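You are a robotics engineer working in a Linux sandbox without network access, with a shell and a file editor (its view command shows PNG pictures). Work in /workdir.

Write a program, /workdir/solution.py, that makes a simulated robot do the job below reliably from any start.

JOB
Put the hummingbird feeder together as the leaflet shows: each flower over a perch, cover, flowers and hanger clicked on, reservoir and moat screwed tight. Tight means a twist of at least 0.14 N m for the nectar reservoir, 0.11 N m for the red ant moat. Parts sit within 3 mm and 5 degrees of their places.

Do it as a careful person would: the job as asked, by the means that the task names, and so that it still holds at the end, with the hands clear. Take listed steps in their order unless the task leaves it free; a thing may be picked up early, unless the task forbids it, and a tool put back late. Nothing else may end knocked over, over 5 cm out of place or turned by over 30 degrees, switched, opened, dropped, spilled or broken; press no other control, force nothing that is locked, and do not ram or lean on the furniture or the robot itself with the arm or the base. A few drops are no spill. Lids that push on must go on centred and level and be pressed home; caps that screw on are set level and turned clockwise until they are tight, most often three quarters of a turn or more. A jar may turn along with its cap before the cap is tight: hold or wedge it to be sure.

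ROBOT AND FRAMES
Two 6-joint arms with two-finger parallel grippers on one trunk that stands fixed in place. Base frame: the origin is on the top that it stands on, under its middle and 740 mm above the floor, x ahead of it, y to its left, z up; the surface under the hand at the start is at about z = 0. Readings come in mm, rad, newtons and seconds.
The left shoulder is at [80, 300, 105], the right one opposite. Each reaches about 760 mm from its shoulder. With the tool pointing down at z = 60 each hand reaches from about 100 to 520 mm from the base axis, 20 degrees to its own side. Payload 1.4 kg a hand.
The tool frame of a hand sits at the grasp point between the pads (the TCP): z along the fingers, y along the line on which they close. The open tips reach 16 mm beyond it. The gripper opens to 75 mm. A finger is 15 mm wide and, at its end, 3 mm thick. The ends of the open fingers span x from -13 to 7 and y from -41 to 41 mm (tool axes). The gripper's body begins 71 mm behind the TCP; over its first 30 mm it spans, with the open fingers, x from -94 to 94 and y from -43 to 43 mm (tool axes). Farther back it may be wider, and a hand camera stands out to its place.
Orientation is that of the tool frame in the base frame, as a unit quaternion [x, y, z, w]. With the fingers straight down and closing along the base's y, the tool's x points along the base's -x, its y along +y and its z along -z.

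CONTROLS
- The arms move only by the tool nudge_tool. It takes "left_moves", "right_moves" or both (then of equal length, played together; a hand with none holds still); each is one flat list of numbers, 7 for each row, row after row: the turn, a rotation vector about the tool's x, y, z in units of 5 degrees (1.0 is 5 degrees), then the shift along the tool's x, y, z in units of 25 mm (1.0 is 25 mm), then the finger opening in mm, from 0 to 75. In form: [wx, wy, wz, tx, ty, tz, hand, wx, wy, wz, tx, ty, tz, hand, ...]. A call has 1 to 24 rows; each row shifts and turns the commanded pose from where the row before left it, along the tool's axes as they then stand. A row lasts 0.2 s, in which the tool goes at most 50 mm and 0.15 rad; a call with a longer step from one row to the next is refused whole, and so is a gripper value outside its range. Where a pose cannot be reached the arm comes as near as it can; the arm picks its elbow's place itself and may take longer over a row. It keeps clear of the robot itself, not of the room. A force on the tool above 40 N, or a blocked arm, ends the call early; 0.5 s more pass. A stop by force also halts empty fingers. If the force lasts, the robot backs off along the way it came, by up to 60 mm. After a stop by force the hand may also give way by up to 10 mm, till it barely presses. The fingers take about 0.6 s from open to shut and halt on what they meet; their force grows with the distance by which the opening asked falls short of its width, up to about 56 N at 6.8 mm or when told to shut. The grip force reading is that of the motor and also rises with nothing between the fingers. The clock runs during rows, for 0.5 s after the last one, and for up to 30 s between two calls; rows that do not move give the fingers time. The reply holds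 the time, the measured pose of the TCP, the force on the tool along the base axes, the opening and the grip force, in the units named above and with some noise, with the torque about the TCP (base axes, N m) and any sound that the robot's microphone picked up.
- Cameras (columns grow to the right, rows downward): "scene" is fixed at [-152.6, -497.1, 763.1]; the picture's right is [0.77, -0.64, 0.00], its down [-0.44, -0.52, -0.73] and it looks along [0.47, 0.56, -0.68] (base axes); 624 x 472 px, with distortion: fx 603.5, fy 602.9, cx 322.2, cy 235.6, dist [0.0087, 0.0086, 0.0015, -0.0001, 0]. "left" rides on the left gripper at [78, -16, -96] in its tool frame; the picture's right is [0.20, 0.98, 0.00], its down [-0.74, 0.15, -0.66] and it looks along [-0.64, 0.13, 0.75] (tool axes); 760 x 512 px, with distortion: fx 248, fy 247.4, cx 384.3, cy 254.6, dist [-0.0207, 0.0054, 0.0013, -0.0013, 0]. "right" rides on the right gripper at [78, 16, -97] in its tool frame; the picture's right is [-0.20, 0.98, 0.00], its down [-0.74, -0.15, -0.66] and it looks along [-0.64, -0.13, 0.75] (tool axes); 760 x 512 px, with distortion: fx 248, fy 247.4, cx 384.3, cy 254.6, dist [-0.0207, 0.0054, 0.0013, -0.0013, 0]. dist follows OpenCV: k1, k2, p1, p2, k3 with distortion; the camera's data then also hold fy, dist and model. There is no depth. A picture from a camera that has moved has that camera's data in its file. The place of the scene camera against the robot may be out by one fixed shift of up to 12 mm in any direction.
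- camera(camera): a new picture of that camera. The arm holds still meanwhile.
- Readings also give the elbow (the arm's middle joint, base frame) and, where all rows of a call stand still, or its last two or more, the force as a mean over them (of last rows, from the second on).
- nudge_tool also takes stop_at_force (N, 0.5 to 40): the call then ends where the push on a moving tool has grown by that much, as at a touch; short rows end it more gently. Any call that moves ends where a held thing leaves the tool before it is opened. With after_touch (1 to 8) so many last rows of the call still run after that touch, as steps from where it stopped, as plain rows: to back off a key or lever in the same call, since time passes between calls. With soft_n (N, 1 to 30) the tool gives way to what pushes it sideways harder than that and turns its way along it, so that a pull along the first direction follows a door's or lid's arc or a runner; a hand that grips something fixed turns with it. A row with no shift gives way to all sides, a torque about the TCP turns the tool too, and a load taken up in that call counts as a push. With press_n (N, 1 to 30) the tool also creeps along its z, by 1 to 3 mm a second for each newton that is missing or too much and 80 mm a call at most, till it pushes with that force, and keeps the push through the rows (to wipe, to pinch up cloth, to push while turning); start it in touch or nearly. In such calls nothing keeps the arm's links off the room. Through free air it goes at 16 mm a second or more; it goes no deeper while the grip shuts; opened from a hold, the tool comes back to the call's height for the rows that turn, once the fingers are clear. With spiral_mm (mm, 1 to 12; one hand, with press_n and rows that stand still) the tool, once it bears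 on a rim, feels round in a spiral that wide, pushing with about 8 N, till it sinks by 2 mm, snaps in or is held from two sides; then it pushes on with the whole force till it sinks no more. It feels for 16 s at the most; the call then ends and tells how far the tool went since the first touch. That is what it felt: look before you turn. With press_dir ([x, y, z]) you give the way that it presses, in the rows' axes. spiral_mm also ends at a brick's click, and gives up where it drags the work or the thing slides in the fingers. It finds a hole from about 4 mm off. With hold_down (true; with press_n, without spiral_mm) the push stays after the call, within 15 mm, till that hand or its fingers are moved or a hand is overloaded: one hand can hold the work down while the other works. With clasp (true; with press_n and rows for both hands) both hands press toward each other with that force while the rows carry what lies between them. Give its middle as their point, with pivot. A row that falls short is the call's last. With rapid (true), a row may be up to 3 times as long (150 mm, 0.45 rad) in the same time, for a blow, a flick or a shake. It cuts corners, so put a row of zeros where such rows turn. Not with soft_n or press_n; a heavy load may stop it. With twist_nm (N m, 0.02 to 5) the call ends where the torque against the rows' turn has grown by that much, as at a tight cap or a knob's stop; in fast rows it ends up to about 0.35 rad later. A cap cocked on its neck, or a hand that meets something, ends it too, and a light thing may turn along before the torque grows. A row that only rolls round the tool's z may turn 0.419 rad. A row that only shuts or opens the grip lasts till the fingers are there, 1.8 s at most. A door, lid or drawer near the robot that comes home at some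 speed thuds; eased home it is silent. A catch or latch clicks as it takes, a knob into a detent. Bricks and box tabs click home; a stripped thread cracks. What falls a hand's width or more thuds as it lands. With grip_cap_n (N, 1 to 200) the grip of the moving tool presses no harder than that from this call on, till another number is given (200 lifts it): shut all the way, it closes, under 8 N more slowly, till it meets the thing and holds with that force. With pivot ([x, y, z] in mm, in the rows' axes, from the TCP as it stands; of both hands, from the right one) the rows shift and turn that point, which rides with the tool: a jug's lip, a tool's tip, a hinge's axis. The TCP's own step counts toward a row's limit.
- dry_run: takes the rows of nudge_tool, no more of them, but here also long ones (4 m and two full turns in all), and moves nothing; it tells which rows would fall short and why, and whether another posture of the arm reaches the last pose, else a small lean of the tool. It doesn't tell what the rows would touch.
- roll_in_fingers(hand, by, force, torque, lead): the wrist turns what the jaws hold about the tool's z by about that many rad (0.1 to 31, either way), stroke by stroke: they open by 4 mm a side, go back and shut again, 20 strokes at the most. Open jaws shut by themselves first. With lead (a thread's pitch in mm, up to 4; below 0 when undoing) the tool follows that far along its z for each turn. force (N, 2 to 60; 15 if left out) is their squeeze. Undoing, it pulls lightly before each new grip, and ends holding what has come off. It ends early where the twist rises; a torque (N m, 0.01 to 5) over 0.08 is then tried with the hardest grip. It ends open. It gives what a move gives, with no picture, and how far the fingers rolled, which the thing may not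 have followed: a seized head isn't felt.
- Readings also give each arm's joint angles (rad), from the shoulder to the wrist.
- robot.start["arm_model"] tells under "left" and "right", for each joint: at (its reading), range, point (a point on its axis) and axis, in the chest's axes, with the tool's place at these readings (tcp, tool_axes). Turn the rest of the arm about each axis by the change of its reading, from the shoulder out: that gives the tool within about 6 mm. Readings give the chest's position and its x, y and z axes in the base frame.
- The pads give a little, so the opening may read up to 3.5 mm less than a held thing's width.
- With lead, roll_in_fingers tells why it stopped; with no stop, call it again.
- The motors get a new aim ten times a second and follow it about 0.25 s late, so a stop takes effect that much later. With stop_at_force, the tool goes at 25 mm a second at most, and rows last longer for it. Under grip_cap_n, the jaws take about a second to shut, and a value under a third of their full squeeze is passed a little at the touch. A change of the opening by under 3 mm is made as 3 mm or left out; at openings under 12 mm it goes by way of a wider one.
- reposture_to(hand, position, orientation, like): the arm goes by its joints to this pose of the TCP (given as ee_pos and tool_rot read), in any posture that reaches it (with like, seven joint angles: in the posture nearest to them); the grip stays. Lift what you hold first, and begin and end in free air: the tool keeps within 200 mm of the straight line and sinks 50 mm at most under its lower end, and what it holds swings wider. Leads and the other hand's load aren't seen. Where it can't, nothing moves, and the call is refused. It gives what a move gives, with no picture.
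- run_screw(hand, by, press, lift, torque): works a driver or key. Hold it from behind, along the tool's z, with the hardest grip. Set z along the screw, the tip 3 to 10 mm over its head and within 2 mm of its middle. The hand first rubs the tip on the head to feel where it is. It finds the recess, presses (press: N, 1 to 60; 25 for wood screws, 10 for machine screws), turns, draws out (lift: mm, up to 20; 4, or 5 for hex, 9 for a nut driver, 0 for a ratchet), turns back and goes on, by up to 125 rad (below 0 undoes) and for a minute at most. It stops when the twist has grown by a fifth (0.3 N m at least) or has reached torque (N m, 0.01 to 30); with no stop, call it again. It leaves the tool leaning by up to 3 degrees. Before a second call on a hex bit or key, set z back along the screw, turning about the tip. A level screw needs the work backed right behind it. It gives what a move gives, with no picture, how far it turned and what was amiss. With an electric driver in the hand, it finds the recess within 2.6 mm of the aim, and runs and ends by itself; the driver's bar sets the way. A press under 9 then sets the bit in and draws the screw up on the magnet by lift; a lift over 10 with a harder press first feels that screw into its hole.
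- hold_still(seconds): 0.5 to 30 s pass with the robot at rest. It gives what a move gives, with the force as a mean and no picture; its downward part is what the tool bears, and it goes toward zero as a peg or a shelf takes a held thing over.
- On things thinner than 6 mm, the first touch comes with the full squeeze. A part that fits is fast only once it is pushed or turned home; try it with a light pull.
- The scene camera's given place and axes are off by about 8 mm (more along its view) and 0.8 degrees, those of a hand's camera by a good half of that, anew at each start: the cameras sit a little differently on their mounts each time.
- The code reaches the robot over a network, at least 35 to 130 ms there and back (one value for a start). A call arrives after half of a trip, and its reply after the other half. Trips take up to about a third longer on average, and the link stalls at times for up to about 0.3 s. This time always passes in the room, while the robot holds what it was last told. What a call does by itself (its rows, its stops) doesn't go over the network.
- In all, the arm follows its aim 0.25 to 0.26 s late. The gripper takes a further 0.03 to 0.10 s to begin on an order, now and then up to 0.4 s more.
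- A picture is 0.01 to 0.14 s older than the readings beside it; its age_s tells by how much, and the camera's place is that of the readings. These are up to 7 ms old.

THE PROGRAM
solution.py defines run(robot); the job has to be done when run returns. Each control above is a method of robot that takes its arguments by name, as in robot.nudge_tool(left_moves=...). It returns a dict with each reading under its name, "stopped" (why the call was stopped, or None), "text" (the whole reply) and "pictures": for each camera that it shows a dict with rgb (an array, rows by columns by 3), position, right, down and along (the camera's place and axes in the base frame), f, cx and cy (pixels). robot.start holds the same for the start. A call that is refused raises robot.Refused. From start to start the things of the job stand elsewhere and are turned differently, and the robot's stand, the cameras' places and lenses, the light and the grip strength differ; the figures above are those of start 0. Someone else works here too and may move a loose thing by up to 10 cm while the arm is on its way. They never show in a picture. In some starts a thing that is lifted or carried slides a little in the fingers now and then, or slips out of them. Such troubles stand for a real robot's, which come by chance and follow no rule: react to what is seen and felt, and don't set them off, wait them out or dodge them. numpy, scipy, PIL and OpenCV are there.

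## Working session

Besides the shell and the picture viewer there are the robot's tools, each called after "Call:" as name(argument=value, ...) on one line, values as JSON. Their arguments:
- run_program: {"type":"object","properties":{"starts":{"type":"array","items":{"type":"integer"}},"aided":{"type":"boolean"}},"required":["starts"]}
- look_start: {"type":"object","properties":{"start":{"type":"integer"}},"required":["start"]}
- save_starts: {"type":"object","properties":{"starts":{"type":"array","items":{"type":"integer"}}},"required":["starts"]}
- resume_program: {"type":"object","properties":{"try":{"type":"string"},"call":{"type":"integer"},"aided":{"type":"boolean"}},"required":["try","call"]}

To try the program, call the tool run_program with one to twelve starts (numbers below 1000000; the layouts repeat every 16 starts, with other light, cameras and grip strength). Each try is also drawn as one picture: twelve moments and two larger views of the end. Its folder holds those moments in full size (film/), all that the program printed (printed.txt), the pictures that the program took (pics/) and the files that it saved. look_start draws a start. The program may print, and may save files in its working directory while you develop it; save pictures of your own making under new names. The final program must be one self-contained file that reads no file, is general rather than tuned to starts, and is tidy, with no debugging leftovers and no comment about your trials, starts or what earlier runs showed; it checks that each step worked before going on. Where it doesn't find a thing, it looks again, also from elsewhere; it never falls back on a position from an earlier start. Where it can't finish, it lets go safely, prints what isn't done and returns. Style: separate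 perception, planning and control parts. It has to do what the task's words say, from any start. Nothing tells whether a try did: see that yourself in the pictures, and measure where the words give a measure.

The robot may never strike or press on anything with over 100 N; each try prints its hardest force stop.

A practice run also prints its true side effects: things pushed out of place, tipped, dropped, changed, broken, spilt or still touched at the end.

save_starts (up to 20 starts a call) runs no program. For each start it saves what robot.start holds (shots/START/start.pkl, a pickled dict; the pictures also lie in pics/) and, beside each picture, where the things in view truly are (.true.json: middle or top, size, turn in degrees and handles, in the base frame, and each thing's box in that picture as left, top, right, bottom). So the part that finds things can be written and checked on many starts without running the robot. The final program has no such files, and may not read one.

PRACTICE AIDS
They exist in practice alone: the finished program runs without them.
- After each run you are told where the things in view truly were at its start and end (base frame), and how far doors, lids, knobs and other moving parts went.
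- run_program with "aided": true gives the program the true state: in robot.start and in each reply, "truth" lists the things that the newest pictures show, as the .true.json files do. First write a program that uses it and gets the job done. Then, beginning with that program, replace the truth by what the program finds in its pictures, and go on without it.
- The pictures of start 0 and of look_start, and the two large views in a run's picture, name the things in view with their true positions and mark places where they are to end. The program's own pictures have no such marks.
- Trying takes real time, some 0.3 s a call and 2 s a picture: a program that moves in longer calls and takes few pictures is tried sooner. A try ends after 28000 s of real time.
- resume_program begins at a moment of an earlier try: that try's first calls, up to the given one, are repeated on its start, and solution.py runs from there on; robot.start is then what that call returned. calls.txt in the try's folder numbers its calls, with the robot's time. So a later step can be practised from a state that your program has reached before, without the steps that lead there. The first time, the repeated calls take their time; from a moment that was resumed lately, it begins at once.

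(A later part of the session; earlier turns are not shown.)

```bash
cd /workdir; ls; wc -l src/*.py dev/*.py; cat src/00_head.py src/10_geometry.py
```

```text
build
dev
lay.py
map.py
pics
runs
shots
solution.py
src
start0
    19 src/00_head.py
   199 src/10_geometry.py
    93 src/20_shapes.py
   139 src/30_kinematics.py
   157 src/40_edges.py
   250 src/45_search.py
   207 src/50_filter.py
   353 src/55_world.py
    84 dev/ba.py
    28 dev/base0.py
     6 dev/build.py
    13 dev/data.py
   101 dev/eng.py
    40 dev/errm.py
    58 dev/fitfing.py
    20 dev/kin0.py
    75 dev/lib1.py
   128 dev/lib2.py
    46 dev/replay.py
    47 dev/shapes.py
    26 dev/sheet.py
    14 dev/show.py
    18 dev/tape.py
  2121 total
"""Assemble the hummingbird feeder with two arms.

Parts of the program, in this order:
  models      geometry, the shapes of the parts, the kinematics of the arms
  perception  colour search, edge fitting, and a filter that keeps parts and arms calibrated
  planning    collision checks, grasps and regrasps, paths, viewpoints, the work spot
  control     joint-space motion, gripping, lowering, pressing, turning
  task        the steps of the leaflet, each with its check and its recovery

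Lengths are in mm, forces in N, torques in N m, angles in rad unless a name says degrees.
"""
from dataclasses import dataclass, field
from functools import cached_property, lru_cache

import cv2
import numpy as np
from scipy.sparse.csgraph import dijkstra
from scipy.spatial import ConvexHull, cKDTree
from scipy.spatial.transform import Rotation
# ======================================================================================
# Models: geometry
# ======================================================================================

DEG = np.pi / 180
X, Y, Z = 0, 1, 2
UP = np.array([0.0, 0.0, 1.0])


def norm(v):
    return np.linalg.norm(v, axis=-1)


def wrap(angle, period=2 * np.pi):
    return (angle + period / 2) % period - period / 2


def shift(offset):
    """Translation(s) as 4x4 pose(s)."""
    offset = np.asarray(offset, float)
    pose = np.tile(np.eye(4), offset.shape[:-1] + (1, 1))
    pose[..., :offset.shape[-1], 3] = offset
    return pose


def spin(angle, axis=Z):
    """Rotation(s) about a coordinate axis as 4x4 pose(s)."""
    pose = np.tile(np.eye(4), np.shape(angle) + (1, 1))
    i, j = (axis + 1) % 3, (axis + 2) % 3
    pose[..., i, i] = pose[..., j, j] = np.cos(angle)
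    pose[..., j, i] = np.sin(angle)
    pose[..., i, j] = -pose[..., j, i]
    return pose


def raised(pose, height):
    return shift(np.multiply.outer(height, UP)) @ pose


def turned(pose, angle, centre):
    """The pose turned about the vertical through a point."""
    return shift(centre) @ spin(angle) @ shift(-centre) @ pose


def inverse(pose):
    result = np.zeros_like(pose)
    result[..., :3, :3] = np.swapaxes(pose[..., :3, :3], -1, -2)
    result[..., :3, 3] = -(result[..., :3, :3] @ pose[..., :3, 3:])[..., 0]
    result[..., 3, 3] = 1
    return result


def apply(pose, points):
    """Points (n, 3) or one point carried by one pose or by a stack of poses."""
    points = np.asarray(points, float)
    moved = points @ np.swapaxes(pose[..., :3, :3], -1, -2)
    return moved + (pose[..., None, :3, 3] if points.ndim > 1 else pose[..., :3, 3])


def from_twist(twist):
    """Pose of a twist: rotation vector, then translation."""
    pose = shift(twist[3:])
    pose[:3, :3] = cv2.Rodrigues(np.array(twist[:3], float))[0]
    return pose


def to_twist(pose):
    return np.r_[Rotation.from_matrix(pose[:3, :3]).as_rotvec(), pose[:3, 3]]


def adjoint(pose):
    """Matrix that carries a twist from the pose's own frame into the outer one."""
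    rotation, result = pose[:3, :3], np.zeros((6, 6))
    result[:3, :3] = result[3:, 3:] = rotation
    result[3:, :3] = np.cross(pose[:3, 3], rotation.T).T
    return result


def between(start, end, share):
    return start @ from_twist(to_twist(inverse(start) @ end) * share)


def heading(rotation):
    """Angle of the turn about the vertical that comes nearest to a rotation."""
    return np.arctan2(rotation[..., 1, 0] - rotation[..., 0, 1], rotation[..., 0, 0] + rotation[..., 1, 1])


def angle_between(a, b):
    return np.arccos(np.clip((a * b).sum(-1) / (norm(a) * norm(b)), -1, 1))


def tool_down(yaw, pitch):
    """Tool orientation: fingers down, swung forward by pitch, facing along yaw."""
    return spin(yaw) @ spin(np.pi - np.asarray(pitch), Y)


def lattice(*axes):
    """All combinations of the values on the axes, one per row."""
    return np.stack(np.meshgrid(*axes, indexing="ij"), -1).reshape(-1, len(axes)).astype(float)


def circle(count, radius=1.0):
    angles = np.arange(count) * 2 * np.pi / count
    return np.c_[np.cos(angles), np.sin(angles)] * np.reshape(radius, (-1, 1))


def loft(rings):
    """Closed surface (vertices, triangles) over rings that run counter-clockwise."""
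    rings = np.asarray(rings, float)
    count, size = rings.shape[:2]
    vertices = np.vstack([rings.reshape(-1, 3), rings[0].mean(0), rings[-1].mean(0)])
    i = np.arange(size)
    j, last = (i + 1) % size, (count - 1) * size
    faces = [np.c_[np.full(size, count * size), j, i], np.c_[np.full(size, count * size + 1), last + i, last + j]]
    for low in range(0, last, size):
        faces += [np.c_[i, j, size + j] + low, np.c_[i, size + j, size + i] + low]
    return vertices, np.vstack(faces)


def level(outline, z):
    return np.c_[outline, np.full(len(outline), z)]


def lathe(profile, sides):
    """Body of revolution about z from (radius, z) pairs."""
    return loft([level(circle(sides, radius * (1 + (np.pi / sides) ** 2 / 3)), z) for radius, z in profile])


def box(xs, ys, zs):
    outline = [(xs[0], ys[0]), (xs[1], ys[0]), (xs[1], ys[1]), (xs[0], ys[1])]
    return loft([level(outline, z) for z in zs])


def wire(path, radius, sides=12):
    """Round wire along a path of (x, z) points."""
    path = np.insert(np.array(path, float), Y, 0, axis=1)
    tangents, across = np.gradient(path, axis=0), np.array([0, 1.0, 0])
    normals = np.cross(across, tangents / norm(tangents)[:, None])
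    return loft([point + circle(sides, radius) @ [normal, across] for point, normal in zip(path, normals)])


def placed(pose, piece):
    vertices, faces = piece
    return apply(pose, vertices), faces if np.linalg.det(pose) > 0 else faces[:, ::-1]


class Shape:
    """Triangle mesh made of closed pieces, for drawing outlines and measuring distances."""

    def __init__(self, pieces, grain=1.5):
        starts = np.cumsum([0] + [len(vertices) for vertices, _ in pieces])
        self.vertices = np.vstack([vertices for vertices, _ in pieces])
        self.faces = np.vstack([faces + start for (_, faces), start in zip(pieces, starts)])
        a, b, c = self.vertices[self.faces].transpose(1, 0, 2)
        self.normals = np.cross(b - a, c - a)
        self.normals /= norm(self.normals)[:, None] + 1e-12
        self.offsets = (self.normals * a).sum(1)
        halves = np.vstack([self.faces[:, pair] for pair in ([0, 1], [1, 2], [2, 0])])
        order = np.lexsort((halves[:, 0] > halves[:, 1], halves.max(1), halves.min(1)))
        sides = (order % len(self.faces)).reshape(-1, 2)
        bend = (self.normals[sides[:, 0]] * self.normals[sides[:, 1]]).sum(1)
        bent = bend < 0.99999
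        self.edges, self.edge_faces, self.creases = halves[order][::2][bent], sides[bent], bend[bent] < 0.72
        self.low, self.high = self.vertices.min(0), self.vertices.max(0)
        self.middle = (self.low + self.high) / 2
        self.radius = norm(self.vertices - self.middle).max()
        self.grain = grain

    def facing(self, eye):
        return self.normals @ eye > self.offsets

    @lru_cache(maxsize=None)
    def samples(self, spacing):
        """Points all over the surface, about one for each cube of that size."""
        corners = self.vertices[self.faces]
        counts = np.ceil(norm(corners - np.roll(corners, 1, 1)).max(1) * 1.5 / spacing).astype(int)
        points = [self.vertices]
        for count in np.unique(counts):
            grid = lattice(np.arange(count + 1), np.arange(count + 1))
            weights = np.c_[grid, count - grid.sum(1)][grid.sum(1) <= count] / count
            points.append((weights @ corners[counts == count]).reshape(-1, 3))
        points = np.vstack(points)
        cells = np.floor((points - self.low) / spacing) @ [1, 1 << 12, 1 << 24]
        return points[np.unique(cells, return_index=True)[1]]

    @cached_property
    def tree(self):
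        return cKDTree(self.samples(self.grain), compact_nodes=False, balanced_tree=False)

    def gaps(self, points, radii, limit):
        """Distances of spheres (in the shape's frame) from the surface, up to a limit."""
        radii = np.broadcast_to(radii, points.shape[:-1])
        result = np.full(radii.shape, float(limit))
        near = norm(points - np.clip(points, self.low, self.high)) < radii + limit
        for chosen in (near & (radii <= 8), near & (radii > 8)):
            if chosen.any():
                found = self.tree.query(points[chosen], eps=0.05, distance_upper_bound=radii[chosen].max() + limit)[0]
                result[chosen] = np.minimum(found - radii[chosen], limit)
        return result
```

```bash
cd /workdir; cat src/20_shapes.py src/30_kinematics.py
```

```text
# ======================================================================================
# Models: the parts and the other things on the table
# ======================================================================================

QUARTER = np.pi / 2
PEG_RADIUS, SPIGOT_RADIUS = 84.0, 48.5


@dataclass(frozen=True, eq=False)
class Kind:
    """A kind of thing. Its z axis points up in the finished feeder, from its foot."""
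    name: str
    count: int
    shape: Shape
    colours: tuple  # from the foot up, changing at the heights in `bands`
    period: float   # the turn about z that leaves it looking the same; 0 if it is round
    tilts: tuple    # turns about x at which it rests on a table, the usual one first
    bands: tuple = ()

    def colour_at(self, points):
        return np.array(self.colours)[np.searchsorted(self.bands, points[:, Z])]

    @cached_property
    def rests(self):
        """Its poses on the table, with its middle over the origin."""
        poses = [spin(tilt * DEG, X) @ shift(-self.shape.middle) for tilt in self.tilts]
        return [raised(pose, -apply(pose, self.shape.vertices)[:, Z].min()) for pose in poses]

    def period_at(self, rest):
        """The turn about the vertical that leaves it looking the same in that resting pose."""
        return self.period if abs(rest[Z, Z]) > 0.999 else 2 * np.pi


def fourfold(*pieces):
    return [placed(spin(k * QUARTER), piece) for k in range(4) for piece in pieces]


def basin_shape():
    return Shape([lathe([(67, 0), (67.1, 26), (64, 26), (63.6, 4.6)], 64), lathe([(5, 4.6), (5, 19.6)], 16)]
                 + fourfold(box((65, 92.2), (-8.5, 8.5), (0, 4.4)),
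                            box((PEG_RADIUS - 3.4, PEG_RADIUS + 3.4), (-3.4, 3.4), (4.4, 20.8))))


def cover_shape():
    spigot = lathe([(3.7, 11.2), (3.7, 20.8), (3, 22), (1.7, 22), (1.7, 22.1)], 12)
    return Shape([lathe([(70.5, 0), (70.5, 11.2), (18.8, 11.2), (18.8, 29), (14.2, 29), (14.2, 1)], 64)]
                 + fourfold(placed(shift([SPIGOT_RADIUS]), spigot)))


def perch_shape():
    wall = circle(24)
    hole = 3.7 * wall / abs(wall).max(1)[:, None]
    bar = lathe([(1.4, -21.4), (2.45, -20.3), (2.8, -18.8), (2.8, 18.8), (2.45, 20.3), (1.4, 21.4)], 12)
    return Shape([loft([level(7.8 * wall, 0), level(7.8 * wall, 19), level(hole, 19), level(hole, 1)]),
                  placed(raised(spin(QUARTER, Y), 3.8), lathe([(2.8, 6), (2.8, 31.7)], 12)),
                  placed(shift([31.7, 0, 3.4]) @ spin(QUARTER, X), bar)], grain=1)


def hanger_shape():
    arc = np.linspace(-0.72, 3.57, 18)
    hook = np.vstack([[0, 19], [0, 25.5], [0.8, 28.3], np.c_[13.9 * np.cos(arc), 46 + 13.9 * np.sin(arc)]])
    return Shape([lathe([(14, 0), (14, 2.8), (8.4, 2.8), (8.4, 18), (6.6, 20.5)], 24), wire(hook, 2.2)], grain=1)


def leaflet_shape():
    return Shape([placed(spin(LEAFLET_LEAN, Y), box((0, 3), (-210, 210), (1.5, LEAFLET_LENGTH))),
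                  box((4, 193), (-210, 210), (0, 2))], grain=6)


LEAFLET_LEAN, LEAFLET_LENGTH = 30 * DEG, 306
RED, PINK, YELLOW, GREEN, WHITE, BLACK, TAN, CREAM = range(8)

BASIN = Kind("basin", 1, basin_shape(), (RED,), QUARTER, (0,))
BAFFLE = Kind("baffle", 1, Shape([lathe([(35, 0), (35, 3.3), (10.2, 3.3), (10.2, 18), (5.2, 18), (5.2, 1)], 40)]),
              (WHITE,), 0, (0,))
COVER = Kind("cover", 1, cover_shape(), (RED,), QUARTER, (0,))
PERCH = Kind("perch", 4, perch_shape(), (GREEN,), 2 * np.pi, (0,))
FLOWER = Kind("flower", 4, Shape([lathe([(8.6, 0), (8.6, 14.8), (13.35, 14.8), (13.35, 22), (3.7, 22), (3.7, 22.1)],
                                        24)], grain=1), (YELLOW,), 0, (0,))
RESERVOIR = Kind("reservoir", 1, Shape([lathe([
    (13.85, 0), (13.85, 17), (18.6, 17), (18.6, 19.5), (14.3, 19.5), (14.3, 25.8), (29, 45.4), (29, 121.3),
    (22.3, 130.2), (18.5, 132.1), (18.5, 135.1), (3.8, 135.1), (3.8, 149)], 32)]),
    (RED, PINK, RED), 0, (90,), bands=(20, 132))
MOAT = Kind("moat", 1, Shape([lathe([(24, 0), (24, 26.1), (21.4, 26.1), (21.4, 4.4), (9, 4.4), (9, 28.2),
                                     (3.85, 28.2), (3.85, 39.5)], 32)]), (RED,), 0, (0,))
HANGER = Kind("hanger", 1, hanger_shape(), (BLACK,), 2 * np.pi, (101, -101))
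BLOCK = Kind("drying block", 1, Shape([box((-40, 40), (-40, 40), (0, 6.9)),
                                       lathe([(30, 6.9), (30, 26), (14.8, 26), (14.8, 6.9)], 32)]),
             (TAN,), QUARTER, (0,))
LEAFLET = Kind("leaflet", 1, leaflet_shape(), (CREAM,), 2 * np.pi, (0,))

PARTS = (BASIN, BAFFLE, COVER, PERCH, FLOWER, RESERVOIR, MOAT, HANGER)
SMALL_THINGS = PARTS + (BLOCK,)
# ======================================================================================
# Models: the arms
# ======================================================================================

SIDES = {"left": 1, "right": -1}
JOINT_AXES = (Z, Y, Y, Y, X, Z)
JOINT_PLACES = np.array([[0, 0, 105], [20, 0, 0], [0, 0, 264], [-60, 0, 245], [0, 0, 74], [0, 0, 0]], float)
TOOL_PLACE = np.array([44, 0, 166.3])
JOINT_LOW = np.array([-2.58, -1.535, 0.035, -1.535, -1.535, -2.059])
JOINT_HIGH = np.array([2.58, 2.059, 3.054, 1.535, 1.535, 2.059])
LINK_WEIGHTS = 9.81 * np.array([0, 1.47, 0.98, 0.47, 0.4, 0.6])
LINK_CENTRES = np.array([[0, 0, 0], [0, 0, 132], [-30, 0, 122], [0, 0, 37], [0, 0, 15], [0, 0, 70]], float)


def nominal_base(side):
    return shift([60, 300 * SIDES[side], 0])


def link_frames(q):
    """Frames of the six links and of the tool, relative to the arm's base: (..., 7, 4, 4)."""
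    frames, frame = [], np.eye(4)
    for joint, axis in enumerate(JOINT_AXES):
        frame = frame @ shift(JOINT_PLACES[joint]) @ spin(q[..., joint], axis)
        frames.append(frame)
    return np.stack(frames + [frame @ shift(TOOL_PLACE)], -3)


def forward(q):
    return link_frames(q)[..., 6, :, :]


def backward(tool):
    """Joint angles for tool pose(s) relative to the arm's base; NaN where out of reach."""
    x, y, z = np.moveaxis(apply(tool, -TOOL_PLACE) - JOINT_PLACES[0], -1, 0)
    pan = np.arctan2(y, x)
    hand = spin(-pan) @ tool
    tilt = (np.arctan2(hand[..., 0, 2], hand[..., 2, 2]) + 1) % (2 * np.pi) - 1
    out = np.hypot(x, y) - JOINT_PLACES[1, X] - JOINT_PLACES[4, Z] * np.sin(tilt)
    z = z - JOINT_PLACES[4, Z] * np.cos(tilt)
    upper, fore = norm(JOINT_PLACES[2:4])
    cosine = (out ** 2 + z ** 2 - upper ** 2 - fore ** 2) / (2 * upper * fore)
    bend = np.arccos(np.where(abs(cosine) < 0.985, cosine, np.nan))
    shoulder = np.arctan2(out, z) - np.arctan2(fore * np.sin(bend), upper + fore * cosine)
    elbow = bend + np.arctan2(-JOINT_PLACES[3, X], JOINT_PLACES[3, Z])
    return np.stack([pan, shoulder, elbow, tilt - shoulder - elbow, -np.arcsin(np.clip(hand[..., 1, 2], -1, 1)),
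                     np.arctan2(hand[..., 1, 0], hand[..., 1, 1])], -1)


def joint_twists(frames):
    """Twist of each joint (6 x 6, one column a joint) in the frame that the frames are given in."""
    axes = frames[np.arange(6), :3, JOINT_AXES]
    return np.c_[axes, np.cross(frames[:6, :3, 3], axes)].T


def joint_torques(frames, point, force):
    """Torques that a force at a point puts on the joints."""
    return joint_twists(frames).T @ np.r_[np.cross(point, force), force] / 1000


def gravity_torques(q):
    frames = link_frames(q)
    centres = np.einsum("lij,lj->li", frames[:6, :3, :3], LINK_CENTRES) + frames[:6, :3, 3]
    wrenches = np.c_[np.cross(UP, centres), np.tile(-UP, (6, 1))] * LINK_WEIGHTS[:, None]
    return np.triu(joint_twists(frames).T @ wrenches.T).sum(1) / 1000


def read_joints(side, reply):
    """Motor angles from a reply, sharpened with the finer reading of the tool's position."""
    angles, sign = reply[side + "_joint angles"], -SIDES[side]
    q = np.array([sign * angles[0], angles[1], angles[3], angles[4], sign * (angles[5] - np.pi / 2), sign * angles[6]])
    frames = nominal_base(side) @ link_frames(q)
    tip, twists = frames[6, :3, 3], joint_twists(frames)
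    lever = twists[3:] + np.cross(twists[:3].T, tip).T
    return q + lever.T @ np.linalg.solve(lever @ lever.T + 1e5 * np.eye(3), reply[side + "_ee_pos"] - tip)


CAMERA_PLACE = np.array([78.2, -16.4, -96.4])
# Cross-sections of a finger from its root to its tip: z and x of its front and of its back,
# then how far its inner front, outer front and outer back edges lie outside the pad.
FINGER_TIP = [(-12.1, 7, -13.7, -26.9, 0, 7.2, 6.7), (7.2, 7, 6.5, -12.8, 0, 3.8, 3.2), (15, 7, 16, -3.3, 0, 2.3, 2.3)]
FINGER_ROOTS = {
    -1: [(-62.3, -40, -63.2, -94, 4, 23.7, 24), (-61.9, 7, -58.2, -75, 4.8, 24.4, 24),
         (-54.2, 7, -54.3, -45, 2.6, 24.5, 22)],
    1: [(-73, 7, -70, -75, 4, 25, 24), (-65, 7, -58, -75, 4, 22.8, 24), (-48.3, 7, -53.3, -55.8, 2.6, 22.6, 22)]}


def mirror(sign):
    """The right hand is the left one mirrored along the tool's y."""
    return np.diag([1.0, sign, 1, 1])


@lru_cache(maxsize=64)
def hand_shapes(side, width):
    """The fingers and the gripper's body in the tool frame."""
    pad = width / 2
    fingers = [placed(mirror(sign * SIDES[side]), loft([
        [(xb, pad, zb), (xf, pad + inner, zf), (xf, pad + outer, zf), (xb, pad + back, zb)]
        for zf, xf, zb, xb, inner, outer, back in root + FINGER_TIP])) for sign, root in FINGER_ROOTS.items()]
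    body = [box((-94, -5), (-46, 46), (-100, -71)), box((-25, 9), (pad - 34, pad + 27), (-85, -65))]
    return Shape(fingers), Shape([placed(mirror(SIDES[side]), piece) for piece in body])


def beads(start, end, count, radius):
    """A row of spheres, each as x, y, z and radius."""
    return np.c_[np.linspace(start, end, count), np.full(count, radius)]


LINK_SPHERES = {
    0: np.vstack([beads((0, 0, -70), (0, 0, -35), 2, 42), beads((20, -12, 0), (20, 12, 0), 2, 42)]),
    1: np.vstack([beads((0, 0, 45), (0, 0, 220), 6, 36), beads((0, -14, 264), (0, 14, 264), 2, 44)]),
    2: np.vstack([beads((-30, 0, 20), (-60, 0, 55), 2, 46), beads((-60, 0, 95), (-60, 0, 215), 5, 35),
                  beads((-60, -12, 245), (-60, 12, 245), 2, 38)]),
    3: np.vstack([beads((-10, 0, 38), (0, 0, 74), 2, 38), beads((-58, 0, 74), (-30, 0, 74), 2, 39)]),
    5: beads((0, 0, 25), (0, 0, 55), 2, 35)}
POLE_SPHERES = np.vstack([beads((0, 0, 18), (0, 0, 18), 1, 50), beads((0, 0, 60), (0, 0, 60), 1, 36),
                          beads((-13, 0, 95), (-165, 0, 547), 14, 26), beads((-160, 0, 590), (-115, 0, 650), 2, 60)])
UPPER_SPHERES = len(LINK_SPHERES[0]) + len(LINK_SPHERES[1])
FINGER_SPHERES = 66
PLATE = Shape([box((-36, 36), (-100, 100), (0, 4))])


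@lru_cache(maxsize=256)
def hand_spheres(side, width):
    """Spheres that cover the hand in the tool frame: the fingers first, from their tips back."""
    finger = np.vstack([beads((-1, 1.3, 13.5), (4.5, 1.3, 13.5), 3, 2.4), beads((-8, 1.8, 7), (4.2, 1.8, 7), 4, 2.8),
                        beads((-14, 2.4, 0), (3.6, 2.4, 0), 5, 3.4), beads((-19, 3.2, -7.5), (3, 3.2, -7.5), 5, 4.2),
                        beads((-24, 4.6, -16), (2, 4.6, -16), 4, 5.8), beads((-30, 7.2, -27), (0, 7.2, -27), 4, 8),
                        beads((-38, 10.5, -40), (-2, 10.5, -40), 3, 11), beads((-82, 13, -59), (-4, 13, -57), 5, 14)])
    finger[:, Y] += width / 2
    body = np.vstack([np.c_[lattice(np.linspace(-76, -12, 3), np.linspace(-28, 28, 3), [-86]), np.full(9, 21)],
                      beads((12, -8, -104), (58, -14, -104), 4, 9), beads((81, -16, -101), (81, -16, -101), 1, 19)])
    fingers = np.stack([finger, finger * [1, -1, 1, 1]], 1).reshape(-1, 4)
    return np.vstack([fingers, body * [1, SIDES[side], 1, 1]])


def link_spheres(frames):
    """Centres (..., n, 3) and radii of the spheres that cover the links."""
    return (np.concatenate([apply(frames[..., link, :, :], spheres[:, :3]) for link, spheres in LINK_SPHERES.items()], -2),
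            np.concatenate([spheres[:, 3] for spheres in LINK_SPHERES.values()]))
```

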